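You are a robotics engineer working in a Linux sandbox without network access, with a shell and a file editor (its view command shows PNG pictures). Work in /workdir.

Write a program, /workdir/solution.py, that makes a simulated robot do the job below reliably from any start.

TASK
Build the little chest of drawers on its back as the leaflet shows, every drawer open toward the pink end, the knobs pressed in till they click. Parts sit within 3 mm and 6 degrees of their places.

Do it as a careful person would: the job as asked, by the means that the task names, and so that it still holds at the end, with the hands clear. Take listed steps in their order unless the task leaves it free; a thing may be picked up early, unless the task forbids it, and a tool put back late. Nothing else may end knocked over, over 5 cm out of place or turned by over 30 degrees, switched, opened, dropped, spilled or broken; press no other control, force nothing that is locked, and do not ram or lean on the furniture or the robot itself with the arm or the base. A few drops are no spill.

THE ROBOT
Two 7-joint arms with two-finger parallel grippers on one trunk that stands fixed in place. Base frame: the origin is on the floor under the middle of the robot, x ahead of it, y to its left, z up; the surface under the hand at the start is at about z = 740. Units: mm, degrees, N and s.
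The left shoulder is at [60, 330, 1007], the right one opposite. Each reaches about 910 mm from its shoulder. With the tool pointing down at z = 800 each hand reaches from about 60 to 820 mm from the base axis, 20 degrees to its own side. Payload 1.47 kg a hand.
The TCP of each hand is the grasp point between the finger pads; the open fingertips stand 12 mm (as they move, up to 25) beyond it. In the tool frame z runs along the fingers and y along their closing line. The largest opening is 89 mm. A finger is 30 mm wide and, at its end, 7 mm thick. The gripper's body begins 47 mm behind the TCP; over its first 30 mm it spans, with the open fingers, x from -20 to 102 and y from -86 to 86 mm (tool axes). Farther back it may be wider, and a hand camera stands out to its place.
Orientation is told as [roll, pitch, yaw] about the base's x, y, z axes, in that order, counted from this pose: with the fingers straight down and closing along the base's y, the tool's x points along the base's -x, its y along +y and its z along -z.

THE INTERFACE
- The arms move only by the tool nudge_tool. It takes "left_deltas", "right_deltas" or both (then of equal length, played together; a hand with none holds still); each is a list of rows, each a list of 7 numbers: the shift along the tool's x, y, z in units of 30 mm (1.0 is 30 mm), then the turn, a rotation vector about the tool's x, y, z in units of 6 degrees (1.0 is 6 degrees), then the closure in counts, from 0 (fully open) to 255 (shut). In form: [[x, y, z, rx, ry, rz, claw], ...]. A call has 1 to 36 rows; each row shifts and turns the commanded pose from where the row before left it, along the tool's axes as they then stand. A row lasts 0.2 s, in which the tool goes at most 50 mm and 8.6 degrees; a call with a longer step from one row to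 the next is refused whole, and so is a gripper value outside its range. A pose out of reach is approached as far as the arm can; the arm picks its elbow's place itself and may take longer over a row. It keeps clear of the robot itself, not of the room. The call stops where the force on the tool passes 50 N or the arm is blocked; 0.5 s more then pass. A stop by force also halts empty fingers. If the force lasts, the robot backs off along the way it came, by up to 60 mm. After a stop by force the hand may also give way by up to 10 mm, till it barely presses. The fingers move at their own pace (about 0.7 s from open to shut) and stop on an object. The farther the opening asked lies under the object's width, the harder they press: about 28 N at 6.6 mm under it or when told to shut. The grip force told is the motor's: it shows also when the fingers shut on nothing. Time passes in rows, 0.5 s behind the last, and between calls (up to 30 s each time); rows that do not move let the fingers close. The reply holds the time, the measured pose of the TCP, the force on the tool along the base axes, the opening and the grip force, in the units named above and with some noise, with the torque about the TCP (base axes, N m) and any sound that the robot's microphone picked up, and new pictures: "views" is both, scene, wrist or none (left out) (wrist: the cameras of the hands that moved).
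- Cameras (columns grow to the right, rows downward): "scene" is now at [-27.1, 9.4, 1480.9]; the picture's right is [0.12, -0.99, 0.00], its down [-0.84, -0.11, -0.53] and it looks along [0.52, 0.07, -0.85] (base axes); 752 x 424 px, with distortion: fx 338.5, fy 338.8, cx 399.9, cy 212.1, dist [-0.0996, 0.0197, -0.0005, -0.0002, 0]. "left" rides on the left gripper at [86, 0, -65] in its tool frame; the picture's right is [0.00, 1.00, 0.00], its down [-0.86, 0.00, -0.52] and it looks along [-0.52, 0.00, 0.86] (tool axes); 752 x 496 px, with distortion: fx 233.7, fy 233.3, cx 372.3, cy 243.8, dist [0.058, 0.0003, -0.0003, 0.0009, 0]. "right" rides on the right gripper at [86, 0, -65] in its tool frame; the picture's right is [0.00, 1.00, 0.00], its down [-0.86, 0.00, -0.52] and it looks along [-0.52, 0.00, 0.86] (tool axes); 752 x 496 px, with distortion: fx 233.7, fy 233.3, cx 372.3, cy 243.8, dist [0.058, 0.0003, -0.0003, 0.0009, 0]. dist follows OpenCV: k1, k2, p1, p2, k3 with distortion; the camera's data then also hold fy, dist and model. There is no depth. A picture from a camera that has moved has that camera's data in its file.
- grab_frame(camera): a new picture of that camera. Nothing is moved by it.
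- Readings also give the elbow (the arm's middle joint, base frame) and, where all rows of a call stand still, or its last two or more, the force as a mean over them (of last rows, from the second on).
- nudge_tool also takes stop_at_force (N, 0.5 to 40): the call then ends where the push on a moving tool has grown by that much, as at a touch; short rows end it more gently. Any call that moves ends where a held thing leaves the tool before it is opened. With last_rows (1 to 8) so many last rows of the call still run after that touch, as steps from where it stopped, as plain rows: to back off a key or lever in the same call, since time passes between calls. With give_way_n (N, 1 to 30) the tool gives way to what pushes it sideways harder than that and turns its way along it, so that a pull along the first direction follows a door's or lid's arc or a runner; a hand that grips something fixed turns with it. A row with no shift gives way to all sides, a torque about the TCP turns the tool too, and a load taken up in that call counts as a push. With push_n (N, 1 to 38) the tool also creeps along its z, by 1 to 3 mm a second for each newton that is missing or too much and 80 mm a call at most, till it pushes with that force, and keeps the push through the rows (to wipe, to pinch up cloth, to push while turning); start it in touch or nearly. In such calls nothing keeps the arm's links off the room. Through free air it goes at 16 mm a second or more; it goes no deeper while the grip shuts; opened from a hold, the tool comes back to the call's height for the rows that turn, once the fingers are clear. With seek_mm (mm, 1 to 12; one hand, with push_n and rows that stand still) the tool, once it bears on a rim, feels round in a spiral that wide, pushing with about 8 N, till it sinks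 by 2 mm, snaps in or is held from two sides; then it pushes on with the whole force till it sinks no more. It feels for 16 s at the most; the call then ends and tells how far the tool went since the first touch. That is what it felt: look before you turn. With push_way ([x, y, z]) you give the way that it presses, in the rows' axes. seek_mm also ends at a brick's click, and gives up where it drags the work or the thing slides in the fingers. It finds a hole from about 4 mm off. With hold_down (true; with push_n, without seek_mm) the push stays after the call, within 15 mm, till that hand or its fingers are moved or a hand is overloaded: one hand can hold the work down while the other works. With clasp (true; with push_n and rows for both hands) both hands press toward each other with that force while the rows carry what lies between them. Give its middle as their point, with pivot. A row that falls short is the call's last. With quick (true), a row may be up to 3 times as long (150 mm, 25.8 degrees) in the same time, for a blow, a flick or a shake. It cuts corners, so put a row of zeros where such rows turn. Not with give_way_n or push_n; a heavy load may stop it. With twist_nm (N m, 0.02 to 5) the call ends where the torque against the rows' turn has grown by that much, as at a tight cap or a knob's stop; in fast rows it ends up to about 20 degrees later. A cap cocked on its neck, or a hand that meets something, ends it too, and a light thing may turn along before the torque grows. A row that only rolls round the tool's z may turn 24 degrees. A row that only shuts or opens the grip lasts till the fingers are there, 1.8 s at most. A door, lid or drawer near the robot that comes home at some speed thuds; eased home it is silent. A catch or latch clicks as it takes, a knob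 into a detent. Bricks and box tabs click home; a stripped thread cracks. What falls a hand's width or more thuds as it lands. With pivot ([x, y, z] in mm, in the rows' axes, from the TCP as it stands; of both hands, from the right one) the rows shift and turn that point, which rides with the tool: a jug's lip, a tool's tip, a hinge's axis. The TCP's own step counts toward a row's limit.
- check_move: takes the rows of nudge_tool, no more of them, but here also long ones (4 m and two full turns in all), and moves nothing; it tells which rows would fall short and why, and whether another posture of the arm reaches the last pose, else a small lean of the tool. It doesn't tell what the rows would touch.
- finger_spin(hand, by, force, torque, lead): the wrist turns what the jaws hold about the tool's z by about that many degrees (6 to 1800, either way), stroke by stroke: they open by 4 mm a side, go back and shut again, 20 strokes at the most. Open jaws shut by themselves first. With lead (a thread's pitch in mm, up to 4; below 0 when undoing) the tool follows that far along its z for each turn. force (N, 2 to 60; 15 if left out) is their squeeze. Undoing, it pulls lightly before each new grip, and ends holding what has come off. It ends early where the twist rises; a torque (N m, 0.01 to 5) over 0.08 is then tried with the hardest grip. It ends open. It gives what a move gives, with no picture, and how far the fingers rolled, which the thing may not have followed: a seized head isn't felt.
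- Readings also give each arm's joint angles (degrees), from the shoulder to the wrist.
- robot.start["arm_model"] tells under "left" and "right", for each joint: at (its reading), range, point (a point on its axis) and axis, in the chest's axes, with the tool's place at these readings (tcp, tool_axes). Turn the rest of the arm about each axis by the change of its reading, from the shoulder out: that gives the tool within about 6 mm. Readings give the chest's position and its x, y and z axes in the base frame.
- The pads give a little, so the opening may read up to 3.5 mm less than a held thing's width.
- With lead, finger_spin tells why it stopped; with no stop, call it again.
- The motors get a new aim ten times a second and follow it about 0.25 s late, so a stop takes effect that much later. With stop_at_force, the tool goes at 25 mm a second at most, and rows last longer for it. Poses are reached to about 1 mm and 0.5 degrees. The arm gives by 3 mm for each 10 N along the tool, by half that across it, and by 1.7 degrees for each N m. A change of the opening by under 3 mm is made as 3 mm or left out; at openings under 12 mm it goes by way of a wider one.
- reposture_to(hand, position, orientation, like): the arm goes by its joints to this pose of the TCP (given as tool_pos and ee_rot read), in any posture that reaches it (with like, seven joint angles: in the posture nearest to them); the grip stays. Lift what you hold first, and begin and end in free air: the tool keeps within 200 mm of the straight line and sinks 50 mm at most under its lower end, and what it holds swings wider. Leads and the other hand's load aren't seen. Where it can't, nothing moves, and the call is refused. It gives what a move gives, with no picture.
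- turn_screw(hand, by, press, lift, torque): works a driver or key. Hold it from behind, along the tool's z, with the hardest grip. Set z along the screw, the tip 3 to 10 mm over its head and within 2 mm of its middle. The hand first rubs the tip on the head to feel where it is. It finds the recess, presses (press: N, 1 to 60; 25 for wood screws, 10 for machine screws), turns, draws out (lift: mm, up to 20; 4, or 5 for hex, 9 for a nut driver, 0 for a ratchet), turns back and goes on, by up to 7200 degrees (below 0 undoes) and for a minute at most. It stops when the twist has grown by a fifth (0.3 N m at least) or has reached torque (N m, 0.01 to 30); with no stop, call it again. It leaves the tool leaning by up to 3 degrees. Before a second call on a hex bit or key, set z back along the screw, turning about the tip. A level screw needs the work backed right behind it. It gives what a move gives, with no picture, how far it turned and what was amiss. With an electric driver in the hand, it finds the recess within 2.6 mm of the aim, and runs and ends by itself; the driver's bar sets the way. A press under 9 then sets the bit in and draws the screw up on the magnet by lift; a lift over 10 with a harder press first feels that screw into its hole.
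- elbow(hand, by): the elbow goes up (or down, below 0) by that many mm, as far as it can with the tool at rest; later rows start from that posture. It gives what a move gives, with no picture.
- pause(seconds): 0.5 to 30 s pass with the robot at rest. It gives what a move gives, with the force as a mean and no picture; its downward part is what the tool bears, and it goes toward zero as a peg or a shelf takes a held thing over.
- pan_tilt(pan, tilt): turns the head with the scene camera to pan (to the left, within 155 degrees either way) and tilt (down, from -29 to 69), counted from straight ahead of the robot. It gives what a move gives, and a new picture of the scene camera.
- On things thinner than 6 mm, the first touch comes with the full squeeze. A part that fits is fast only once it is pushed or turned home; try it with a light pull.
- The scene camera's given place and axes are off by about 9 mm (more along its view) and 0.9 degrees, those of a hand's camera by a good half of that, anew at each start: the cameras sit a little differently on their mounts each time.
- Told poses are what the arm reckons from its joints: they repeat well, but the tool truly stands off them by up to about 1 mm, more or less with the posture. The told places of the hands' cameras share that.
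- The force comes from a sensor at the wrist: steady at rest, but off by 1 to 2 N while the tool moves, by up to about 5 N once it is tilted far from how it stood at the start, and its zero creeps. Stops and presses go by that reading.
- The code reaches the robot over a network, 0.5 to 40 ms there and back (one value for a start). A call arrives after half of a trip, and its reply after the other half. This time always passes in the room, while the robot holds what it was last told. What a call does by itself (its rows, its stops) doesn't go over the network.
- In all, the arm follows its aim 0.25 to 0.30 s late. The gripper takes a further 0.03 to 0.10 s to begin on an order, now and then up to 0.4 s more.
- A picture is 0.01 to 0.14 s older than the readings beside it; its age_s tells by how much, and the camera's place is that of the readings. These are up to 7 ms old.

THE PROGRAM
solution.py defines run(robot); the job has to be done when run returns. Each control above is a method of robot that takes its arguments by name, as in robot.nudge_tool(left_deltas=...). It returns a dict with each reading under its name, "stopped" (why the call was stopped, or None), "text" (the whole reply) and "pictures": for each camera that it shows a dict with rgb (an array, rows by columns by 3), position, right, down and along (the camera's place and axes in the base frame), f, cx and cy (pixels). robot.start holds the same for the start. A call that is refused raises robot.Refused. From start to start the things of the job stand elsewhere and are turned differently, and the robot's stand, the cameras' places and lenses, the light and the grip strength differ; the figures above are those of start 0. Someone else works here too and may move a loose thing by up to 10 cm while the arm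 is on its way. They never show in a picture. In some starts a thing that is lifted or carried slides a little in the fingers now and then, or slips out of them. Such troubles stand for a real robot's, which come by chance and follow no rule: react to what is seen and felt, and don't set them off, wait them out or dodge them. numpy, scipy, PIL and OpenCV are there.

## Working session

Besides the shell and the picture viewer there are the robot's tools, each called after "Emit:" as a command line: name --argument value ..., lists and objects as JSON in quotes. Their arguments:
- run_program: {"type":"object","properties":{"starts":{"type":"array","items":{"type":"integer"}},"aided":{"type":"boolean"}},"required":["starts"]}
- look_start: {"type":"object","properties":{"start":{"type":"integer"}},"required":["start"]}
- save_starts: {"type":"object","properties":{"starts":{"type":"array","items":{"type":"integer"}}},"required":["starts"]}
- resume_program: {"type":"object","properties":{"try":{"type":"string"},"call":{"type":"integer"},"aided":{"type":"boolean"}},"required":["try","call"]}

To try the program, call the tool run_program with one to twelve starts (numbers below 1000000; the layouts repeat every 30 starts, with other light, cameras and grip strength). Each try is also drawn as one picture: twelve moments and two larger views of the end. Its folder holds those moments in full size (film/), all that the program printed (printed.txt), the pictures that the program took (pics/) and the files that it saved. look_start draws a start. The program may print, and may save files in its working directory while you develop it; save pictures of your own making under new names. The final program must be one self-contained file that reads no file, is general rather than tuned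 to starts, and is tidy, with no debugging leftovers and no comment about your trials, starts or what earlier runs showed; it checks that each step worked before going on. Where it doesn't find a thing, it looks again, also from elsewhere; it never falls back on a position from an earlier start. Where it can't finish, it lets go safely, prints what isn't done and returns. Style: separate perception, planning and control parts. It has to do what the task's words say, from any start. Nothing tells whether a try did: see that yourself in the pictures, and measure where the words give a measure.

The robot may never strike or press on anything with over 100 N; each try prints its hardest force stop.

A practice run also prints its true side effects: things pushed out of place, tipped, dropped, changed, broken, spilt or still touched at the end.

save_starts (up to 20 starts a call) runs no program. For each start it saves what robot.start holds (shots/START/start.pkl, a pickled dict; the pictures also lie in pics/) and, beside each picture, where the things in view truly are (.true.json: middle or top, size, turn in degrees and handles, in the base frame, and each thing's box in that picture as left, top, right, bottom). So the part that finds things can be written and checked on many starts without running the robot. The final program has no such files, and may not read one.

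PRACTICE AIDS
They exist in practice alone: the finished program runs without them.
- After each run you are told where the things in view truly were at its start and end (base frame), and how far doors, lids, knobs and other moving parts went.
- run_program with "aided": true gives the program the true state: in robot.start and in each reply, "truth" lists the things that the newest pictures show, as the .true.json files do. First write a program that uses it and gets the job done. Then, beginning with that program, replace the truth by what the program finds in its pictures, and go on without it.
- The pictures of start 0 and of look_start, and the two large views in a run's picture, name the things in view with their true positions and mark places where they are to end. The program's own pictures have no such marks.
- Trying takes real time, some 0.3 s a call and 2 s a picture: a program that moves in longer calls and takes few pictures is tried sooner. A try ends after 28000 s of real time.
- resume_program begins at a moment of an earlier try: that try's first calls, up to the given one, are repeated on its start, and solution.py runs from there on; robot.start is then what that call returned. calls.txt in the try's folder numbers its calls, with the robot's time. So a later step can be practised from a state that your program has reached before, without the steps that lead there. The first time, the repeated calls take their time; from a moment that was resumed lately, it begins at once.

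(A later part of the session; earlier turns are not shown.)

```bash
cd /workdir && cat src/45_tracking.py
```

```text
# ======================================================================================
# Perception: keeping track of the parts
# ======================================================================================


def spun(frame, shape, axis):
    """The pose turned half round one of its own axes, about the shape's middle."""
    return frame @ pose(shape.middle) @ turn(*(180 * np.eye(3)[axis])) @ pose(-shape.middle)


def face_unevenness(pictures, frame, side, screens):
    """How unevenly lit a drawer's big face is in its best view: an open side is uneven. None without such a view."""
    grid = np.stack(np.meshgrid(np.arange(-22, 23, 2.0), [19.0 * side], np.arange(8, 53, 2.0)), -1).reshape(-1, 3)
    points, middle = apply(frame, grid), apply(frame, grid.mean(0))
    sizes = [side * frame[:3, 1] @ (p.eye - middle) * p.focal[0] / ((p.eye - middle) ** 2).sum() for p in pictures]
    for k in np.argsort(sizes)[::-1]:
        if sizes[k] > 0.13 and pictures[k].shows(points, screens).all():
            light = np.log(sample(pictures[k].smooth, pictures[k].project(points)).sum(1) + 6)
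            light = cv2.blur(light.reshape(23, 23), (3, 3)).ravel()
            plane = np.c_[np.ones(len(grid)), grid[:, ::2]]
            return float(np.std(light - plane @ np.linalg.lstsq(plane, light, rcond=None)[0]))
    return None


def shows_hole(pictures, frame, screens):
    """Whether the drawer's face that should have the hole has it; None if no picture is good enough to tell."""
    angles = np.arange(8) * math.pi / 4
    ring = np.c_[np.cos(angles), np.sin(angles), np.zeros(8)]
    spots = np.array([(x, y, DEPTH) for x in (-1.5, 0, 1.5) for y in (-1.5, 0, 1.5)])
    face = apply(frame, DEPTH * UP)
    sizes = [frame[:3, 2] @ (p.eye - face) * p.focal[0] / ((p.eye - face) ** 2).sum() * p.shows(face[None], screens)[0]
             for p in pictures]
    if max(sizes, default=0) < 0.3:
        return None
    picture = pictures[int(np.argmax(sizes))]

    def light(points):
        return sample(picture.smooth, picture.project(apply(frame, points))).sum(-1)

    dark = bool((light(spots) / light(spots[:, None] + 6 * ring).min(1)).min() < 0.9)
    return dark if dark or max(sizes) > 0.55 else None


def slot_contrast(pictures, kind, frame, screens):
    """How much a divider's slots stand out from its face where that pose has them, at best; None without a view."""
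    (places, (low, high)), contrasts = SLOTS[kind], []
    for picture, place in itertools.product(pictures, places):
        eye = apply(inverse(frame), picture.eye) - (place, 0, (low + high) / 2)
        grid = np.meshgrid(place + np.arange(-8, 8.1), [1.5 * np.sign(eye[1])], np.arange(low + 4, high - 3, 2))
        points = apply(frame, np.stack(grid, -1)[0])
        seen = picture.shows(points.reshape(-1, 3), screens).reshape(points.shape[:2]).all(0)
        if abs(eye[1]) * picture.focal[0] / (eye @ eye) > 0.35 and seen.sum() > 5:
            light = np.log(sample(picture.smooth, picture.project(points[:, seen])) + 6)
            left, middle, right = light[:-12], light[6:-6], light[12:]
            excess = np.linalg.norm(middle - np.clip(middle, np.minimum(left, right), np.maximum(left, right)), axis=2)
            contrasts.append(np.median(excess, 1).max())
    return max(contrasts, default=None)


def rim_poses(seat):
    """How the sleeve may rest on the back's rim: all round, with one wall, or with two."""
    rim = ENTRY["sleeve"]
    leans = [(rim, 0, 0)] + [(rim, 8, yaw) if yaw % 90 else (rim / 2, 5.7, yaw) for yaw in range(0, 360, 45)]
    return [raised(seat, height) @ turn(z=yaw) @ turn(x=lean) @ turn(z=-yaw) for height, lean, yaw in leans]


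def sagging_fit(pictures, thing, pivot, screens):
    """Fits a sleeve that has slid toward the fingertips and sags there. Also gives how well the edges agree."""
    fits = []
    for drop, sag in itertools.product((0, 7, 14, 21), (0, -2, 2, -4, 4, -6, 6)):
        start = pivot @ shift(z=drop) @ turn(x=sag) @ inverse(pivot) @ thing.pose
        start = search_pose(pictures, thing.shape, start, pivot, {0: (8, 1), 2: (3, 1), 4: (12, 1)}, screens)
        fits.append(fit_pose(pictures, thing.shape, start, pivot, (2, 1, 2, 2, 2, 0.3), screens))
        if fits[-1][1] > 0.85:
            break
    return max(fits, key=lambda fit: fit[1])


class Tracker:
    """Keeps the world's things in line with the pictures."""

    def __init__(self, world):
        self.world = world

    def _mates(self, thing):
        """The things that move with this one."""
        return [thing] if thing.place is None else self.world.chest

    def _screens(self, thing, frame):
        """What may hide a thing that has this pose."""
        middle, screens = apply(frame, thing.shape.middle), Boxes()
        for mate in self._mates(thing):
            if mate is not thing:
                screens += mate.shape.boxes.moved(frame @ inverse(thing.pose) @ mate.pose)
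        above = middle[2] - 3 if thing.kind == "knob" else -math.inf
        return (screens + self.world.solids(self._mates(thing), near=middle, above=above)).grown(-0.2)

    def _fit(self, thing, frame, pictures, wide=1.0):
        """Slides and turns a pose, at its height, to where the pictures show the thing. Also how well they agree."""
        shape, screens = thing.shape, self._screens(thing, frame)
        views = nearest_views(pictures, apply(frame, shape.middle), 4, 0.7 * shape.half[1])
        if thing.kind == "knob":
            def match(start, reach, yaws, cell):
                yaws = yaws if abs(frame[2, 2]) < 0.5 else [0]
                return match_silhouette(views[:3], shape, paints_of("knob"), start, reach, yaws, screens, cell)

            alike, turned = (match(frame, 6 * wide, yaws, 0.6) for yaws in (range(-24, 25, 12), range(36, 325, 12)))
            return match(turned[0] if turned[1] > alike[1] + 0.06 else alike[0], 2, range(-10, 11, 2), 0.3)
        swing = wide * min(5.0, 170 / np.linalg.norm(shape.half))
        ranges = {0: (3 * wide, 0.75 * wide), 1: (3 * wide, 0.75 * wide), 5: (swing, swing / 4)}
        if thing.kind in DIVIDERS and frame[2, 2] > 0.99:
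            pivot, spread = frame, (3, 3, 0.01, 2, 0, 3)
        else:
            pivot, spread = pose(apply(frame, shape.middle)), (3, 3, 0.01, 0, 0, 3)
        return fit_pose(views, shape, search_pose(views, shape, frame, pivot, ranges, screens), pivot, spread, screens)

    def _fit_freely(self, thing, frame, witnesses):
        """Refines a pose in all six ways. Also gives how well edges and paint agree with it."""
        pictures, shape, screens = [w.picture for w in witnesses], thing.shape, self._screens(thing, frame)
        if thing.kind == "knob":
            return self._fit(thing, frame, pictures)
        frame, merit = fit_pose(pictures, shape, self._turned_right(thing, frame, pictures),
                                pose(apply(frame, shape.middle)), [3] * 6, screens)
        paint, seen = np.sum([w.paint_at(apply(frame, shape.core)) for w in witnesses], (0, 2))
        return levelled(frame, shape), merit * paint / max(seen, 0.4 * len(shape.core))

    def _turned_right(self, thing, frame, pictures):
        """Of the poses with the same silhouette, the one that the details show; in doubt, the nearest to the last."""
        shape, screens = thing.shape, self.world.solids([thing], coarse=True).grown(2)
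        options = [frame, spun(frame, shape, 2)]
        options += [spun(option, shape, 1) for option in options]

        def merit(option):
            nearness = -gap(option, thing.pose)[1] / 1000
            if thing.kind == "drawer":
                mouth, bottom = (face_unevenness(pictures, option, side, screens) for side in (-1, 1))
                holes = [shows_hole(pictures, end, screens) for end in (option, spun(option, shape, 1))]
                votes = [0 if u is None else np.clip((u - 0.065) / 0.03, -1, 1) for u in (mouth, bottom)]
                votes += [0 if h is None else 2 * h - 1 for h in holes]
                return np.dot(votes, (1, -1, 1, -1)) + nearness
            if thing.kind == "cross divider" and self.world.place_reached(thing, option) is not None:
                return 100 + nearness     # the other way up it would not go so deep
            if thing.kind in DIVIDERS:
                contrast = slot_contrast(pictures, thing.kind, option, self._screens(thing, option).grown(1))
                return 5 * max((contrast or 0) - 0.07, 0) + nearness
            return option[2, 2] + nearness

        return frame if thing.kind == "knob" else max(options, key=merit)

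    def _moved(self, thing, frame):
        """Takes over a new pose; what is built together moves together."""
        motion = frame @ inverse(thing.pose)
        if gap(frame, thing.pose)[0] > 8:
            thing.missed = []
        for part in self._mates(thing):
            part.pose, part.lost = rigid(motion @ part.pose), False

    def _looks(self, thing):
        """The shape and the paints by which a thing's silhouette is known."""
        if thing.place is None or thing.kind == "back":
            return thing.shape, paints_of(thing.kind, thing.colour)
        return Shape(thing.shape.hull, []), ["blue", "board", "gold"] + list(ROWS)

    def in_view(self, thing, picture):
        """Whether nothing hides the place where the thing should be."""
        return sample(picture.open_pixels(self._screens(thing, thing.pose)), picture.project(thing.skin)).mean() > 0.85

    def upside_down(self, divider, picture):
        """Whether a divider's slots show on its other edge; or, if it has given trouble, are missing on theirs."""
        own, other = (slot_contrast([picture], divider.kind, frame, self._screens(divider, frame).grown(1))
                      for frame in (divider.pose, spun(divider.pose, divider.shape, 1)))
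        if other is None:
            return own is not None and own < 0.06 and divider.troubles > 0
        return other > 0.12 + (own or 0)

    def follow(self, thing, pictures):
        """Refines the pose of a thing that should be about where it was. Tells whether it is there."""
        frame, merit = self._fit(thing, thing.pose, pictures)
        if merit < 0.75 and thing.kind != "knob":
            views = nearest_views(pictures, thing.middle, 3)
            rough, score = match_silhouette(views, *self._looks(thing), thing.pose, 14,
                                            np.arange(-12, 13, 3), self.world.solids(self._mates(thing)).grown(1.5))
            if score > 0.2:
                frame, merit = max((frame, merit), self._fit(thing, rough, pictures), key=lambda fit: fit[1])
        if merit < (0.3 if thing.kind == "knob" else 0.42):
            return False
        lying = thing.kind in DIVIDERS and abs(frame[2, 2]) < 0.8
        self._moved(thing, self._turned_right(thing, frame, pictures) if thing.kind == "drawer" or lying else frame)
        return True

    def candidates(self, thing, pictures, rests=None, tries=4):
        """Rough poses of a lost thing as it may rest on the table, as (score, pose), the best first."""
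        if thing.place is not None:
            rests = [(shift(z=TABLE + thing.place[2, 3]), 180)]
        found = search(pictures, *self._looks(thing), rests or RESTS[thing.kind], self.world, self._mates(thing), tries)
        others = self.world.solids(self._mates(thing), coarse=True)
        return [(score, frame) for score, frame in found
                if score > 0.15 and others.distance(apply(frame, [thing.shape.middle]))[0] > 0]

    def seek(self, thing, pictures, rests=None):
        """Searches the whole table for a lost thing. Tells whether it was found."""
        fits = [(score, *self._fit(thing, frame, pictures, 1.4))
                for score, frame in self.candidates(thing, pictures, rests)[:4]]
        fits = [fit for fit in fits if fit[2] > (0.3 if thing.kind == "knob" or fit[0] > 0.7 else 0.45)]
        if fits:
            frame = max(fits, key=lambda fit: fit[2] * math.sqrt(fit[0]))[1]
            self._moved(thing, self._turned_right(thing, frame, pictures) if thing.place is None else
                        min(frame, spun(frame, thing.shape, 2), key=lambda option: gap(option, thing.pose)[1]))
        return bool(fits)

    def _is_another(self, thing, frame):
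        """Whether a like part is already known to be where this pose would have the thing."""
        core, paints = apply(frame, thing.shape.core), paints_of(thing.kind, thing.colour)
        alike = [t for t in self.world.things if t is not thing and paints_of(t.kind, t.colour) == paints]
        return any(np.median(t.shape.hull.moved(t.pose).distance(core)) < 0.12 * np.linalg.norm(t.shape.half)
                   for t in alike if not t.lost)

    def seek_anyhow(self, thing, pictures, near, reach):
        """Searches round a place for a loose part, however it lies. Tells whether it was found.

        In doubt it is taken to have dropped into its seat, which a touch will then show."""
        def nearby(frame):
            return np.linalg.norm((apply(frame, thing.shape.middle) - near)[:2]) < reach + 30

        known = self.world.solids([thing]).grown(-0.3)
        witnesses = [Witness(p, paints_of(thing.kind, thing.colour), known) for p in pictures]
        frames = knob_poses(witnesses, near, reach) if thing.kind == "knob" else \
            tumbled_poses(witnesses, thing.shape, near, reach)
        seats = {tuple(place[:2, 3]): self.world.seat(place) for place in self.world.places_for(thing)}
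        slots = [self.world.rack.pose @ shift(0, k * RACK_PITCH, RACK_FLOOR) for k in (-1, 0, 1)]
        frames += filter(nearby, [*seats.values(), *(slots if thing.kind in DIVIDERS else ()), thing.pose])
        resting = [frame for _, frame in self.candidates(thing, pictures, tries=2) if nearby(frame)]
        frames += [self._fit(thing, frame, pictures, 1.4)[0] for frame in resting[:2]]
        for seat in seats.values() if thing.kind == "sleeve" else ():
            frames += [self._fit(thing, frame, pictures, 2.5)[0] for frame in rim_poses(seat)]
        fits = [self._fit_freely(thing, frame, witnesses) for frame in frames]
        fits = [(frame, merit + 0.12 * (self.world.place_reached(thing, frame) is not None)) for frame, merit in fits
                if merit > 0.4 and nearby(frame) and not self._is_another(thing, frame)]
        if fits:
            self._moved(thing, max(fits, key=lambda fit: fit[1])[0])
        return bool(fits)

    def seek_in_rack(self, dividers, pictures):
        """Finds these dividers side by side in their rack. Tells whether all of them were found."""
        others, best = self.world.solids(dividers).grown(1.5), (0.45 * len(dividers), None)
        for spot in rack_spots(pictures, self.world, others):
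            boards = top_edges(nearest_views(pictures, spot, 3), spot, others, len(dividers) + 2)
            for order in itertools.permutations(boards, len(dividers)):
                scores, frames = zip(*(board[thing.kind] for board, thing in zip(order, dividers)))
                if all(side_by_side(*pair) for pair in itertools.combinations(frames, 2)):
                    best = max(best, (sum(scores), frames), key=lambda option: option[0])
            if best[0] > 0.6 * len(dividers):
                break
        for thing, frame in zip(dividers, best[1] or ()):
            self._moved(thing, frame)
        found = best[1] is not None and all([self.follow(thing, pictures) for thing in dividers])
        if found and len(dividers) == 3:
            self._place_rack(dividers)
        return found

    def _place_rack(self, boards):
        middle = np.mean([board.middle for board in boards], 0)
        self._moved(self.world.rack, flat_pose(*middle[:2], TABLE, yaw_of(boards[0].pose)))

    def _find_ends(self, boards, pictures):
        """Slides each standing board along itself to where pictures of its face show it."""
        for board in boards:
            screens = self._screens(board, board.pose)
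            board.pose = search_pose(pictures, board.shape, board.pose, board.pose, {0: (45, 0.5)}, screens)

    def tell_apart(self, boards, pictures):
        """Makes the board with slots in its upper half the long divider. Tells whether just one plainly has them."""
        self._find_ends(boards, pictures)
        contrasts = [max(slot_contrast(pictures, "long divider", t.pose @ shift(x), self._screens(t, t.pose).grown(1))
                         or 0 for x in range(-16, 17, 4)) for t in boards]
        second, best = sorted(contrasts)[-2:]
        if best < 0.1 + 2 * second:
            return False
        slotted, long_divider = boards[int(np.argmax(contrasts))], self.world.find("long divider")[0]
        slotted.pose, long_divider.pose = long_divider.pose, slotted.pose
        self._find_ends(boards, pictures)
        self._place_rack(boards)
        return True

    def glimpse(self, thing, pictures):
        """Places a standing thing roughly, by its silhouette alone."""
        for score, frame in self.candidates(thing, pictures, [UPRIGHT], 3)[:1]:
            if score > 0.3:
                self._moved(thing, frame)

    def follow_chest(self, pictures):
        """Refines the chest's pose, and then where the dividers stand in their play. Tells whether it is there."""
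        if not self.follow(self.world.base, pictures):
            return False
        for part in self.world.chest:
            if part.kind in DIVIDERS:
                screens, seat = self.world.solids([part], near=part.middle).grown(-0.2), self.world.seat(part.place)
                part.pose = fit_pose(pictures, part.shape, seat, seat, (0, 0.3, 0, 0, 0, 0.25), screens)[0]
        return True

    def align(self, picture):
        """Turns a picture's camera so that it shows the chest where it is known to be: the arms disagree a little."""
        base = self.world.base
        screens, eye = self._screens(base, base.pose), picture.frame
        start = search_pose([picture], base.shape, base.pose, eye, {3: (1.2, 0.2), 4: (1.2, 0.2)}, screens)
        frame, merit = fit_pose([picture], base.shape, start, eye, (0.7, 0.7, 0.7, 1, 1, 0.3), screens, base.pose)
        if merit > 0.5:
            picture.told = base.pose @ inverse(frame) @ picture.told

    def opening_for(self, thing, place, picture):
        """The seat of a part, moved to the middle of the opening that it has to go through."""
        seat = self.world.seat(place)
        if thing.kind == "knob":
            top = seat[:3, 3] - KNOB_COLLAR * UP
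            drawer = min((t for t in self.world.chest if t.kind == "drawer"),
                         key=lambda t: np.linalg.norm(t.middle - top))
            pixel = find_hole(picture, top, 3)
            if pixel is not None and picture.shows(top[None], thing.shape.boxes.grown(2).moved(thing.pose))[0]:
                drawer.pose = pose(picture.on_level(pixel, top[2])[0] - apply(drawer.pose, DEPTH * UP)) @ drawer.pose
            return pose(apply(drawer.pose, (DEPTH + KNOB_COLLAR) * UP), seat[:3, :3])
        if thing.kind == "drawer":
            for part in self.world.chest:
                home = self.world.seat(part.place)
                if part.kind in DIVIDERS and abs(apply(inverse(home), seat[:3, 3])[1]) < 35:
                    offset = apply(inverse(part.pose), seat[:3, 3])[1] - apply(inverse(home), seat[:3, 3])[1]
                    seat = pose(-offset / 2 * home[:3, 1]) @ seat
            seat = seat @ shift(x=math.copysign(0.2, place[0, 3]))
        return seat

    def height_over_seat(self, thing, pictures):
        """Fits a part that has been let go in the chest. Gives how high it stands; None if it isn't seen there."""
        seat = self.world.seat(thing.place)
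        if thing.kind == "knob":
            others = self.world.solids([thing], above=seat[2, 3])
            scores = [match_silhouette([picture], thing.shape, paints_of("knob"), seat, 3, [0], others, 0.5)[1]
                      for picture in pictures]
            return 0.0 if max(scores) > 0.2 else None
        screens, fits = self.world.solids([thing], near=thing.middle).grown(-0.2), []
        for height in (0, 4, 8, 12, 16, 20):
            fits.append(fit_pose(pictures, thing.shape, raised(seat, height), seat, (0.4, 0.4, 30, 0.1, 0.1, 0.5),
                                 screens))
            if fits[-1][1] > 0.7:
                break
        frame, merit = max(fits, key=lambda fit: fit[1])
        return frame[2, 3] - seat[2, 3] if merit > 0.35 else None

    def on_rim(self, sleeve, pictures):
        """Whether the pictures show the sleeve resting on the back's rim rather than in the back."""
        seated, screens = self._fit(sleeve, sleeve.pose, pictures)[1], self._screens(sleeve, sleeve.pose)
        starts = [self._fit(sleeve, frame, pictures, 2.5)[0] for frame in rim_poses(sleeve.pose)]
        frame, merit = max((fit_pose(pictures, sleeve.shape, start, pose(sleeve.middle), [3] * 6, screens)
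                            for start in starts), key=lambda fit: fit[1])
        return merit > seated + 0.08 and frame[2, 3] > sleeve.pose[2, 3] + 3.5

    def held_pose(self, thing, pictures, opening):
        """Where a held thing truly is, as it may have slid or swung between the pads; where it was, if that is unclear.

        The first picture is the holding hand's, which sees a board that it pinches only edge-on."""
        if thing.kind == "knob":
            fits = [match_silhouette(pictures, thing.shape, paints_of("knob"), thing.pose, reach, [0], Boxes(), 0.25)
                    for reach in (2.5, 7)]
            frame, score = fits[bool(fits[1][1] > fits[0][1] + 0.1)]
            sharper, merit = centred_on_top(pictures[0], frame) if frame[2, 2] > 0.9 else (None, 0)
            return sharper if merit > 0.5 else frame if score > 0.45 else thing.pose
        screens, watched = self.world.solids([thing], near=thing.middle).grown(-0.2), len(pictures) > 1
        pivot, free = pictures[0].tool @ shift(z=fingertip(opening) - 9), (2, 1, 2, 0.4, 2, 0.3)
        start = search_pose(pictures, thing.shape, thing.pose, pivot, {0: (1.5, 0.5), 1: (1.5, 0.5)}, screens)
        frame, merit = fit_pose(pictures, thing.shape, start, pivot, free if watched else (1, 1, 0.2, 0.4, 0.6, 0.3),
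                                screens, thing.pose)
        if watched or merit < 0.7 and (thing.kind not in DIVIDERS or opening > 10):
            sliding, settling = {0: (9, 1), 2: (15, 1), 4: (16, 1)}, {0: (3, 1), 2: (6, 1), 3: (2, 1)}
            starts = [search_pose(pictures[-1:], thing.shape, frame, pivot, sliding, screens)]
            if watched:     # a board that has slid to the fingertips may hang askew
                rolled = search_pose(pictures[:1], thing.shape, starts[0], pivot, {1: (2, 0.5), 3: (12, 1)}, screens)
                starts.append(search_pose(pictures, thing.shape, rolled, pivot, settling, screens))
            for start in starts:
                other = fit_pose(pictures, thing.shape, start, pivot, free, screens)
                if other[1] > merit + (0.03 if watched else 0.12):
                    frame, merit = other
        if thing.kind == "sleeve" and merit < 0.75:
            other = sagging_fit(pictures, thing, pivot, screens)
            frame, merit = other if other[1] > merit + 0.08 else (frame, merit)
        return frame if merit > 0.3 else thing.pose
```

```bash
cd /workdir && cat src/80_job.py src/90_job.py
```

```text
# ======================================================================================
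# Control: getting about and looking
# ======================================================================================


class Scout:
    """Takes the hands from place to place and gathers the pictures that keep the world up to date."""

    def __init__(self, rig, world, motion):
        self.rig, self.world, self.motion, self.tracker = rig, world, motion, Tracker(world)

    def _stride(self, hand, joints, tool=None):
        """One leg of a route. A leg that the robot refuses is gone in two halves."""
        try:
            stopped = hand.reposture(joints, tool)
        except Refused:
            if np.abs(joints - hand.joints).max() < 20:
                raise
            self._stride(hand, (hand.joints + joints) / 2)
            self._stride(hand, joints, tool)
            return
        if stopped:
            raise Failed(f"the {hand.side} arm was stopped on its way: {stopped}")

    def _drive(self, hand, joints, tool=None):
        """Takes the arm by its joints to a posture. Tells whether it found a free way."""
        for attempt in (0, 1, 3, 5):
            route = self.motion.route(hand, joints, attempt)
            if route is not None:
                with contextlib.suppress(Refused):
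                    for stop in route:
                        self._stride(hand, stop, tool if stop is route[-1] else None)
                    return True
        return False

    def park(self, hand):
        joints = self.motion.parking[hand]
        there = np.abs(hand.joints - joints)[3:].max() < 10 and gap(hand.tool, hand.arm.body(joints)[0][0])[0] < 20
        if not there and not self._drive(hand, joints):
            raise Refused(f"the {hand.side} arm has no free way back")

    def travel(self, hand, tool, then=(), alone=True):
        """Brings the tool to a pose, in a posture that leads straight on to the further poses."""
        joints, _ = self.motion.stance(hand, [tool, *then], hand.opening, hand.cargo)
        if joints is None:
            raise Refused(f"the {hand.side} hand can't get there")
        if alone:
            self.park(self.motion.other(hand))
        if not self._drive(hand, joints, tool):
            raise Refused(f"the {hand.side} arm has no free way")

    def view(self, hand, point, yaw, height, slant=0.3):
        """A list with a picture of that point; it is empty if the hand can't get there."""
        tool = self.motion.lookout(hand, point, yaw, height, slant)
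        if tool is not None:
            with contextlib.suppress(Refused):
                self.travel(hand, tool)
                if hand.load is None and hand.opening < WIDEST - 3:
                    hand.set_opening(WIDEST)
                return [hand.look()]
        return []

    def close_views(self, point, yaws, height, slant=0.3):
        """Pictures by the nearer empty hand; the yaws are counted from looking back toward its shoulder."""
        hand = min(self.rig.hands, key=lambda h: (h.load is not None, np.linalg.norm(h.arm.shoulder - point)))
        away = point - hand.arm.shoulder
        ahead = math.degrees(math.atan2(away[1], away[0])) + 180
        return [picture for yaw in yaws for picture in self.view(hand, point, ahead + yaw, height, slant)]

    def watch(self, hand, board):
        """Brings the hand to where it sees the board in the other hand from the side. Tells whether it got there."""
        hand.set_opening(WIDEST)
        for leaning in (True, False):
            joints = self.motion.side_view(hand, board, leaning)
            if joints is not None and self._drive(hand, joints):
                return True
        return False

    def overview(self):
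        """Pictures of the whole table: by the head, or else by the hands from high up."""
        for hand in self.rig.hands:
            self.park(hand)
        (left, right), x = self.rig.hands, np.dot(self.world.extent[:2], (0.75, 0.25))
        views = (left, 370, 90), (left, 170, -90), (right, -100, -90)
        return self.rig.turn_head(5, 54) or [
            picture for hand, y, yaw in views for picture in self.view(hand, np.array([x, y, TABLE]), yaw, 340)]

    def _measure_room(self, pictures, margin):
        self.world.extent, fixtures = measure_room(pictures)
        if self.world.extent is None:
            raise Failed("the table was not seen")
        self.world.fixtures = fixtures.grown(margin)

    def survey(self):
        """Finds the room and the parts, and calibrates the cameras on the drawers."""
        world, tracker, (left, right) = self.world, self.tracker, self.rig.hands
        first = self.rig.first_pictures()
        if measure_room(first)[0] is None:
            first += self.rig.turn_head(30, 54) + self.rig.turn_head(-20, 54)
        self._measure_room(first, 25)
        for hand in self.rig.hands:
            waiting = tool_down(290, hand.arm.shoulder[1] * 0.97, TABLE + 350, math.copysign(90, hand.arm.shoulder[1]))
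            joints = self.motion.stance(hand, [waiting])[0]
            self.motion.parking[hand] = hand.joints if joints is None else joints
        scene = self.overview()
        self._measure_room(first + scene, 25)
        frame_parts, drawers = world.find("back") + world.find("sleeve"), world.find("drawer")
        coloured = [t for t in drawers if t.colour != "white"]
        for thing in frame_parts + coloured:
            tracker.glimpse(thing, scene)

        def middle(things):
            table = np.array([np.mean(world.extent[:2]), 0, TABLE])
            return np.mean([t.middle for t in things if not t.lost] or [table], 0)

        back, sleeve, group = middle(frame_parts[:1]), middle(frame_parts[1:]), middle(coloured)
        rack = (rack_spots(scene, world, world.solids().grown(5)) or [sleeve])[0]
        flank = np.array([world.extent[0] + 150, right.arm.shoulder[1] - 150, TABLE])
        rounds = {left: [((sleeve + rack) / 2, 100, 230), (group + (0, 40, 0), 45, 170), (group + (0, 40, 0), 180, 210),
                         (group + (0, 40, 0), -90, 160), (back, -90, 220)],
                  right: [(flank, -90, 330), (group, -90, 170), (group + (200, 0, 0), -40, 220),
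                          (group + (60, 0, 0), 180, 210), (group, 90, 160),
                          ((back + group) / 2 + (150, 0, 0), 130, 220)]}
        pictures = [p for hand, views in rounds.items() for view in views for p in self.view(hand, *view)]
        for thing in coloured + world.find("strip"):
            tracker.glimpse(thing, pictures)
        calibrate_on_holes(pictures + scene, [t for t in coloured if not t.lost])
        self._measure_room(pictures, 0)
        for thing in coloured + frame_parts + [t for t in drawers if t not in coloured] + world.find("strip"):
            if thing.lost or not tracker.follow(thing, pictures):
                thing.lost = True
                tracker.seek(thing, pictures, [UPRIGHT])
        calibrate_on_holes(pictures + scene, [t for t in drawers if not t.lost])
        tracker.seek_in_rack(world.loose(*DIVIDERS), pictures)
        for thing in world.find("knob"):
            tracker.seek(thing, pictures, RESTS["knob"][:1])
        world.clutter = Clutter(pictures, world)

    def survey_rack(self):
        """Looks at the faces of the boards in the rack, until their slots tell which is the long divider."""
        boards, pictures = self.world.loose(*DIVIDERS), []
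        if self.world.rack.lost:
            for board in boards:
                board.lost = True
            with contextlib.suppress(Failed):
                self.look_for(boards[0])
        for yaw in () if self.world.rack.lost else (0, 180, 90, -90):
            pictures += self.close_views(self.world.rack.middle, [yaw], 140, 0.7)
            if self.tracker.tell_apart(boards, pictures):
                return

    def survey_knobs(self):
        """Looks closely at the knobs and at what lies round them."""
        knobs, pictures = [t for t in self.world.loose("knob") if not t.lost], []
        for yaw in (60, -60):
            looked = []
            for knob in sorted(knobs, key=lambda t: t.middle[1] * yaw):
                if all(np.linalg.norm(knob.middle - point) > 90 for point in looked):
                    looked.append(np.mean([t.middle for t in knobs if np.linalg.norm(t.middle - knob.middle) < 120], 0))
                    pictures += self.close_views(looked[-1], [yaw], 100)
        for knob in knobs:
            knob.lost = not self.tracker.follow(knob, pictures)
        self.world.clutter.add(pictures, self.world)

    def _stations(self, thing):
        """Where to look for a lost thing: where it was last, where the head sees its like, and all over the table."""
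        if thing.pose[2, 3] > 0:
            yield thing.middle
        for _, frame in self.tracker.candidates(thing, self.overview(), tries=2)[:2]:
            yield apply(frame, thing.shape.middle)
        x0, _, y0, y1 = self.world.extent
        for y, x in itertools.product(np.linspace(y1 - 130, max(y0, -500) + 100, 4), (x0 + 130, x0 + 380)):
            yield np.array([x, y, TABLE])

    def _found_in(self, thing, pictures, near, reach):
        if thing.place is not None:
            return self.tracker.seek(thing, pictures)
        if thing.kind in DIVIDERS and self.world.rack.lost:
            unseen = [t for t in self.world.loose(*DIVIDERS) if t.lost]
            if self.tracker.seek_in_rack(unseen or [thing], pictures):
                return True
        if self.world.base.kind == "sleeve" and np.linalg.norm(self.world.base.middle - near) < 170:
            self.tracker.follow_chest(pictures)
        return self.tracker.seek_anyhow(thing, pictures, near, reach)

    def look_for(self, thing):
        """Finds a lost thing, and makes sure of it from closer by."""
        for point in self._stations(thing):
            pictures = self.close_views(point, (60, -60, 170), 220, 0.6)
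            if len(pictures) > 1 and (self._found_in(thing, pictures, point, 190)
                                      or thing.place is None and self.tracker.seek(thing, pictures)):
                closer = self.close_views(thing.middle, (-100, 80), thing.skin[:, 2].max() - TABLE + 110, 0.5)
                if self._found_in(thing, closer + pictures[:2], thing.middle, 30):
                    for other in self.world.loose(*ENTRY) + [self.world.base]:
                        if other is not thing and not other.lost and np.linalg.norm(other.middle - thing.middle) < 170:
                            self.tracker.follow(other, closer + pictures)
                    return
            thing.lost = True
        thing.troubles += 2
        raise Failed(f"the {thing} was not found")

# ======================================================================================
# The job
# ======================================================================================

PATIENCE = 20    # so many failed steps and detours may be spent on one part before it is given up
SETBACKS = Failed, ArithmeticError, ValueError, cv2.error    # a fit may also break down on a hopeless picture


class Job:
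    """Builds the parts in, in the leaflet's order."""

    def __init__(self, robot):
        self.rig, self.world = Rig(robot), World()
        motion = MotionPlanner(self.world, self.rig.hands)
        self.planner, self.scout = MovePlanner(self.world, motion), Scout(self.rig, self.world, motion)
        self.fitter, self.move, self.concern = Fitter(self.scout), None, None

    @property
    def _held(self):
        return self.move.hand.load if self.move else None

    def _plan(self, things):
        """The next move. A part that has given trouble may be in the others' way, so it is tried first."""
        if self._held:
            return self.planner.onward(self._held, self.move.hand, self.move.grip) or \
                self.planner.putting_away(self._held, self.move.hand, self.move.grip)
        known = [t for t in things if not t.lost]
        return self.planner.next_move([t for t in known if 0 < t.troubles < 3]) or self.planner.next_move(known)

    def _step(self, things):
        """One search or one move. `concern` is the thing that a failure counts against."""
        missing = [t for t in things if t.lost and (t.troubles < 3 or all(other.lost for other in things))]
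        if self.world.base.lost:
            self.concern = self.world.base
            self.scout.look_for(self.concern)
        elif missing and not self._held:
            self.concern = missing[0]
            self.scout.look_for(self.concern)
            self.fitter.adopt(self.concern)
        else:
            self.concern = self._held or min((t for t in things if not t.lost), key=lambda t: t.troubles)
            move = self._plan(things)
            if move is None:
                self.concern.lost = not self._held
                self.concern.troubles += 2
                raise Failed(f"no hand can bring the {self.concern} to its place")
            self.move, self.concern = move, move.thing
            self.fitter.carry_out(move)

    def _stage(self, kind):
        """Builds in all parts of one kind and inspects the chest. Tells whether that is done."""
        kinds = ["knob"] if kind == "knob" else list(ENTRY)
        while self.world.base.troubles < PATIENCE and (not self._held or self._held.troubles < PATIENCE):
            earliest = next((parts for parts in map(self.world.loose, ENTRY) if parts), [])
            pending = earliest if earliest and list(ENTRY).index(earliest[0].kind) <= list(ENTRY).index(kind) else []
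            things = [t for t in pending if t.troubles < PATIENCE]
            if pending and not things:
                return False
            try:
                if things or self.world.base.lost:
                    self._step(things)
                else:
                    self.concern = self.world.base
                    self.fitter.inspect(*kinds)
                    return True
            except SETBACKS as failure:
                print("Setback:", failure)
                self.concern.troubles += 1
                if self.move:
                    self.fitter.withdraw(self.move)
        return False

    def build(self):
        """Tells whether the chest is complete."""
        self.scout.survey()
        for kind in ENTRY:
            if kind == "long divider":
                self.scout.survey_rack()
            if kind == "knob":
                self.scout.survey_knobs()
            if not self._stage(kind):
                return False
        return True

    def clear_away(self):
        """Sets down what is still held, and takes the hands away."""
        for _ in range(6):
            move = self._held and self.planner.putting_away(self._held, self.move.hand, self.move.grip)
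            if move:
                with contextlib.suppress(*SETBACKS):
                    self.fitter.carry_out(move)
        if self._held:
            self.fitter.leave_below(self.move)
        for hand in self.scout.motion.parking:
            self.scout.park(hand)


def run(robot):
    job, complete = Job(robot), False
    try:
        complete = job.build()
    except SETBACKS as failure:
        print("Stopped:", failure)
    try:
        job.clear_away()
    except SETBACKS as failure:
        print("The hands may not be clear:", failure)
    if complete:
        print("The chest is built.")
    else:
        loose = ", ".join(str(thing) for thing in job.world.loose(*ENTRY))
        print(f"Not built in: {loose}." if loose else "The last check of the chest failed.")
```

```bash
cd /workdir && cat src/85_fitter.py
```

```text
# ======================================================================================
# Control: taking parts and building them in
# ======================================================================================


def spiral(count, pitch):
    """Offsets on the table's plane that start at zero and spread out evenly."""
    return [turn(z=137.5 * k)[:3, 0] * pitch * math.sqrt(max(k - 1, 0)) for k in range(count)]


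class Fitter:
    """Carries out a move, and checks each step of it."""

    def __init__(self, scout):
        self.scout, self.rig, self.world, self.tracker = scout, scout.rig, scout.world, scout.tracker

    def _find_again(self, thing, picture):
        """Refines the pose of the thing about to be taken; a move planned for another pose is given up."""
        if thing.kind == "knob" and not self.tracker.in_view(thing, picture):
            return
        before = thing.pose
        found = self.tracker.follow(thing, [picture])
        distance, angle = gap(before, thing.pose)
        if not found or distance > 8 or angle > 20:
            thing.lost = True
            raise Failed(f"the {thing} is not where it was")

    @staticmethod
    def _shut_on(hand, thing, grip):
        hand.set_opening(grip.width - 7)
        if abs(hand.opening - grip.width + 1) > 3.5 or hand.opening < 0.8:
            raise Failed(f"the fingers shut to {hand.opening:.1f} mm on the {thing}")
        hand.hold(thing, centred(inverse(hand.tool) @ thing.pose, inverse(grip.tool)))

    def take(self, move):
        thing, hand, grip = move.thing, move.hand, move.grip
        self.scout.travel(hand, backed(thing.pose @ grip.tool, HOVER), [thing.pose @ grip.tool])
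        hand.set_opening(grip.opening)
        self._find_again(thing, hand.look())
        clear = min(fingertip(grip.width) + 8 - apply(inverse(grip.tool), thing.shape.skin)[:, 2].min(), HOVER - 5)
        hand.go(backed(thing.pose @ grip.tool, clear), step=12)
        self._find_again(thing, hand.look())
        tool = thing.pose @ grip.tool
        hand.go(backed(tool, clear - 3))
        try:
            if hand.move(tool, step=3, stop_at_force=4) and (inverse(tool) @ hand.tool)[2, 3] < -2:
                raise Failed(f"the fingers met something on their way round the {thing}")
            if grip.bears:
                hand.go(backed(tool, -4), step=2)
            self._shut_on(hand, thing, grip)
        except Failed:
            thing.missed.append(grip)
            thing.lost = True
            hand.set_opening(grip.opening)
            hand.move(backed(hand.aim, clear), step=8)
            raise
        thing.missed = []
        hand.go(raised(hand.aim, 25), step=5)
        hand.go(raised(hand.aim, 90))
        self._check_hold(move)

    @staticmethod
    def _holds(move):
        return move.hand.opening > max(move.grip.width - 5, 0.8)

    def _check_hold(self, move):
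        if not self._holds(move):
            move.hand.load, move.thing.lost = None, True
            raise Failed(f"the {move.thing} slipped out")

    def _measure_hold(self, move):
        """Sees how the part sits between the pads. Gives the pictures, the holding hand's first."""
        hand = move.hand
        pictures = [hand.look()] + ([self.scout.motion.other(hand).look()] if move.watched else [])
        self._check_hold(move)
        if move.watched and move.action == "build in":
            self._follow_chest(pictures[:1])
            self.tracker.align(pictures[1])
        hand.hold(move.thing, inverse(pictures[0].tool) @ self.tracker.held_pose(move.thing, pictures, hand.opening))
        return pictures

    @staticmethod
    def _let_go(hand, grip):
        hand.set_opening(grip.width + 9)
        hand.load = None

    def set_down(self, move):
        thing, hand = move.thing, move.hand
        tool = move.spot @ move.grip.tool
        self.scout.travel(hand, raised(tool, 35), [tool])
        if not move.grip.bears:
            self._measure_hold(move)
            tool = move.spot @ inverse(hand.grip)
            hand.go(raised(tool, 33))
        hand.move(raised(tool, 6), step=5, stop_at_force=5)
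        hand.move(raised(tool, -2), step=1.5, stop_at_force=3)
        self._check_hold(move)
        self._let_go(hand, move.grip)
        thing.pose, thing.missed = move.spot, []
        hand.go(backed(hand.aim, 25), step=8)
        hand.go(raised(hand.aim, HOVER))
        thing.lost = thing.skin[:, 2].min() > TABLE + 1 or not self.tracker.follow(thing, [hand.look()])
        thing.troubles += 1

    def leave_below(self, move):
        """Brings the held part well over the table, lowers it until something bears it, and lets go of it there."""
        hand, (x0, x1, y0, y1) = move.hand, self.world.extent
        point = move.thing.middle[:2]
        hand.go(shift(*(np.clip(point, (x0 + 100, y0 + 100), (x1, y1 - 100)) - point)) @ hand.aim, step=15)
        hand.move(raised(hand.aim, TABLE - hand.aim[2, 3]), step=3, stop_at_force=3)
        self._let_go(hand, move.grip)
        hand.go(raised(hand.aim, 2 * HOVER), step=10)

    def drag(self, move):
        """Sets the fingertips on or behind the part and takes it along. It is then looked for anew."""
        thing, hand = move.thing, move.hand
        tool, way = thing.pose @ move.grip.tool, move.spot @ inverse(thing.pose)
        thing.shoves.append(tool)
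        hand.set_opening(move.grip.opening)
        self.scout.travel(hand, raised(tool, HOVER), [way @ tool])
        hand.go(raised(tool, 25), step=10)
        if move.grip.bears:
            hand.move(raised(tool, -4), step=1.5, stop_at_force=2)
            hand.press(8, rows=6, along=way[:3, 3])
        else:
            hand.move(tool, step=2, stop_at_force=3)
            hand.move(way @ raised(hand.aim, 0.5), step=4, stop_at_force=6)
        hand.go(raised(hand.aim, HOVER), step=15)
        thing.pose, thing.lost, thing.missed = move.spot, True, []
        thing.troubles += 1

    def hand_over(self, move):
        """Passes the part to the other hand; the move is then that hand's."""
        thing, giver, taker, second = move.thing, move.hand, self.scout.motion.other(move.hand), move.second
        self.scout.travel(giver, move.spot @ move.grip.tool, [backed(move.spot @ move.grip.tool, HOVER)])
        self._measure_hold(move)
        tool = thing.pose @ second.tool
        if self.scout.motion.room_aloft([backed(tool, HOVER), tool], second.opening, [thing]) < 12:
            raise Failed(f"the {thing} has turned in the fingers, and the {taker.side} hand has no room")
        taker.set_opening(second.opening + 4)
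        self.scout.travel(taker, backed(tool, HOVER), [tool], alone=False)
        move.watched = move.grip.width < 10
        self._measure_hold(move)
        tool = thing.pose @ second.tool
        try:
            taker.go(backed(tool, 30), step=10)
            if taker.move(tool, step=4, stop_at_force=4) and (inverse(tool) @ taker.tool)[2, 3] < -3:
                raise Failed(f"the {taker.side} hand met something on its way round the {thing}")
            self._shut_on(taker, thing, second)
        except Failed:
            thing.missed.append(second)
            taker.set_opening(second.opening + 4)
            taker.move(backed(taker.aim, HOVER), step=10)
            raise
        self._let_go(giver, move.grip)
        move.hand, move.grip, thing.missed = taker, second, []
        thing.troubles += 1
        giver.go(backed(giver.aim, HOVER), step=10)
        move.watched = second.width < 10
        self._measure_hold(move)

    def _follow_chest(self, pictures):
        if not self.tracker.follow_chest(pictures):
            self.world.base.lost = True
            raise Failed("the chest is not where it was")

    def _aim_at_seat(self, move):
        """Measures the held part and the chest in the same pictures. Gives the tool's pose with the part seated."""
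        thing, hand, pictures = move.thing, move.hand, self._measure_hold(move)
        if move.watched and self.tracker.upside_down(thing, pictures[1]):
            hand.hold(thing, spun(hand.grip, thing.shape, 1))
            move.grip = actual_grip(hand, move.grip)
            raise Failed(f"the {thing} is held upside down")
        self._follow_chest(pictures)
        return self.tracker.opening_for(thing, move.place, pictures[0]) @ inverse(hand.grip)

    def _line_up(self, move, tool, dodge):
        """Brings the part to just over the chest, in line with its seat. Gives the tool's pose with the part seated."""
        hand, entry = move.hand, ENTRY[move.thing.kind]
        hand.go(raised(tool, entry + (16 if move.thing.kind == "knob" else 5)), step=10, rest=1)
        tool = pose(dodge) @ hand.corrected(self._aim_at_seat(move))
        hand.go(raised(tool, entry + (4 if move.thing.kind == "knob" else 2)), step=6, rest=1)
        return tool

    def _lower(self, move, tool):
        """Lowers a part that has entered the chest, easing it past what it catches on. Tells whether it got in.

        A drawer goes only so far that it slides home when it is let go."""
        hand, short = move.hand, move.grip.short
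        for k, dodge in enumerate(spiral(4 if move.thing.kind in DIVIDERS else 10, 0.6)[1:]):
            aim = pose(dodge) @ tool
            if k:
                hand.go(raised(aim, hand.height_over(tool) + 3))
            if not hand.move(raised(aim, short + 4), step=3, stop_at_force=5):
                hand.move(raised(aim, short or -1.5), step=1.5, stop_at_force=6)
            self._check_hold(move)
            if hand.height_over(tool) < (0.55 if short else 0.3) * ENTRY[move.thing.kind]:
                return True
        return False

    def _slide_in(self, move, tool):
        """Lowers the part into its seat. Where it meets a rim, it is lifted and lined up anew, a little to one side."""
        hand, entry, jams = move.hand, ENTRY[move.thing.kind], 0
        doubt = (1.6, 0.6, 0) if move.thing.kind in DIVIDERS else (1, 1, 0)
        for dodge in spiral(16, 0.55):
            tool = self._line_up(move, tool, tool[:3, :3] @ (dodge * doubt))
            hand.move(raised(tool, entry - 4), step=1, stop_at_force=3)
            if hand.height_over(tool) < entry - 3:
                if self._lower(move, tool):
                    return
                jams += 1
            if jams > 3:
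                break
        move.thing.missed.append(move.grip)
        raise Failed(f"the {move.thing} does not go in")

    def _click_in(self, move, tool):
        """Tries the knob's peg on its hole lightly, and presses it in once it sinks. Tells whether it clicked.

        A touch on the drawer's front shows how high the knob sits in the fingers, which a picture can't."""
        thing, hand, entry = move.thing, move.hand, ENTRY["knob"]
        self.rig.sounds.clear()
        for along, aside, _ in spiral(18, 1.0):
            tool = self._line_up(move, tool, along * tool[:3, 2] + 0.45 * aside * tool[:3, 1])
            hand.move(raised(tool, -1), step=1, stop_at_force=3)
            self._check_hold(move)
            height = hand.height_over(tool)
            if height < 0.45 * entry:
                for force, options in ((15, dict(seek_mm=2)), (26, dict(rows=8))):
                    if not self.rig.clicked:
                        hand.press(force, **options)
                if self.rig.clicked or hand.height_over(tool) > -4:
                    return self.rig.clicked
                break
            lower = 0.6 * (height - entry)
            hand.hold(thing, inverse(hand.tool) @ raised(thing.pose, -lower))
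            tool = raised(tool, lower)
        thing.missed.append(move.grip)
        raise Failed("the knob does not find its hole")

    def press_home(self, thing):
        """Presses on a built-in part with the shut fingertips. One that is then not at its height counts as lost."""
        knob = thing.kind == "knob"
        aside = (0, 0) if knob else FITTING[thing.kind][0].tool[:2, 3]
        top = apply(self.world.seat(thing.place), (*aside, thing.shape.skin[:, 2].max()))
        hand, tool = self.scout.motion.toucher(top)
        self.scout.travel(hand, raised(tool, HOVER), [tool])
        hand.set_opening(0)
        hand.go(raised(tool, 10 if knob else 35), step=10)
        hand.move(raised(tool, -1), step=2, stop_at_force=4)
        self.rig.sounds.clear()
        hand.press(37 if knob else 12, rows=12)
        hand.press(2, rows=6)
        height = hand.height_over(tool)
        hand.go(raised(hand.aim, HOVER))
        if abs(height) > 2.2 and not (knob and self.rig.clicked):
            thing.place, thing.lost, thing.pose = None, True, raised(thing.pose, max(height, 0))
            raise Failed(f"the {thing} is not home")

    def _check_sleeve(self, pictures):
        """A sleeve that has just gone on the back counts as loose again if it rests on the rim."""
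        sleeve = self.world.base
        if len(self.world.chest) == 2 and self.tracker.on_rim(sleeve, pictures):
            sleeve.place, sleeve.lost = None, True
            raise Failed("the sleeve rests on the back's rim")

    def _check_seated(self, thing, pictures):
        height = self.tracker.height_over_seat(thing, pictures)
        if height is None and thing.kind in ("drawer", "knob"):
            thing.place, thing.lost = None, True
            raise Failed(f"the {thing} is not in its place")
        if height is None or height > 2:
            self.press_home(thing)

    def build_in(self, move):
        thing, hand = move.thing, move.hand
        tool = self.world.seat(move.place) @ move.grip.tool
        self.scout.travel(hand, raised(tool, ENTRY[thing.kind] + 40), [raised(tool, move.grip.short)])
        self._check_hold(move)
        move.watched = thing.kind in DIVIDERS and self.scout.watch(self.scout.motion.other(hand), thing)
        tool = self._aim_at_seat(move)
        clicked = self._click_in(move, tool) if thing.kind == "knob" else self._slide_in(move, tool)
        self._check_hold(move)
        self._let_go(hand, move.grip)
        thing.place, thing.pose = move.place, self.world.seat(move.place)
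        hand.go(raised(hand.aim, 25), step=8)
        hand.go(raised(hand.aim, 45))
        if not clicked:
            picture = hand.look()
            self._check_sleeve([picture])
            self.tracker.follow_chest([picture])
            self._check_seated(thing, [picture])
            if thing.kind == "knob":
                self.press_home(thing)

    def adopt(self, thing):
        """Counts a part that was found in a free place of the chest as built in, and presses it home."""
        place = self.world.place_reached(thing, thing.pose)
        if place is not None:
            thing.place, thing.pose = place, self.world.seat(place)
            self.press_home(thing)

    def inspect(self, *kinds):
        """Looks at the chest from two sides, and presses home the parts of these kinds that stand proud."""
        pictures = self.scout.close_views(self.world.base.middle, (80, -80), 170, 0.45)
        self._check_sleeve(pictures)
        self._follow_chest(pictures)
        for thing in self.world.chest:
            if thing.kind in kinds:
                self._check_seated(thing, pictures)

    def carry_out(self, move):
        """Takes the part, unless it is in the hand, and does the move. A grip that can't be got to counts as missed."""
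        actions = {"build in": self.build_in, "set down": self.set_down, "hand over": self.hand_over, "drag": self.drag}
        try:
            if move.hand.load is None and move.action != "drag":
                self.take(move)
            actions[move.action](move)
        except Refused:
            move.thing.missed.append(move.second or move.grip)
            raise

    def withdraw(self, move):
        """After a failure: sees whether the part is still held, and raises the hands that are low."""
        if move.hand.load is not None:
            move.hand.set_opening(move.grip.width - 7)
            if not self._holds(move):
                move.hand.load, move.thing.lost = None, True
        for hand in self.rig.hands:
            height = TABLE + 150 - hand.tool[2, 3]
            if height > 5:
                hand.move(raised(hand.aim, min(height, 20)), step=5)
                hand.move(raised(hand.aim, max(height - 20, 0)), step=15)
```

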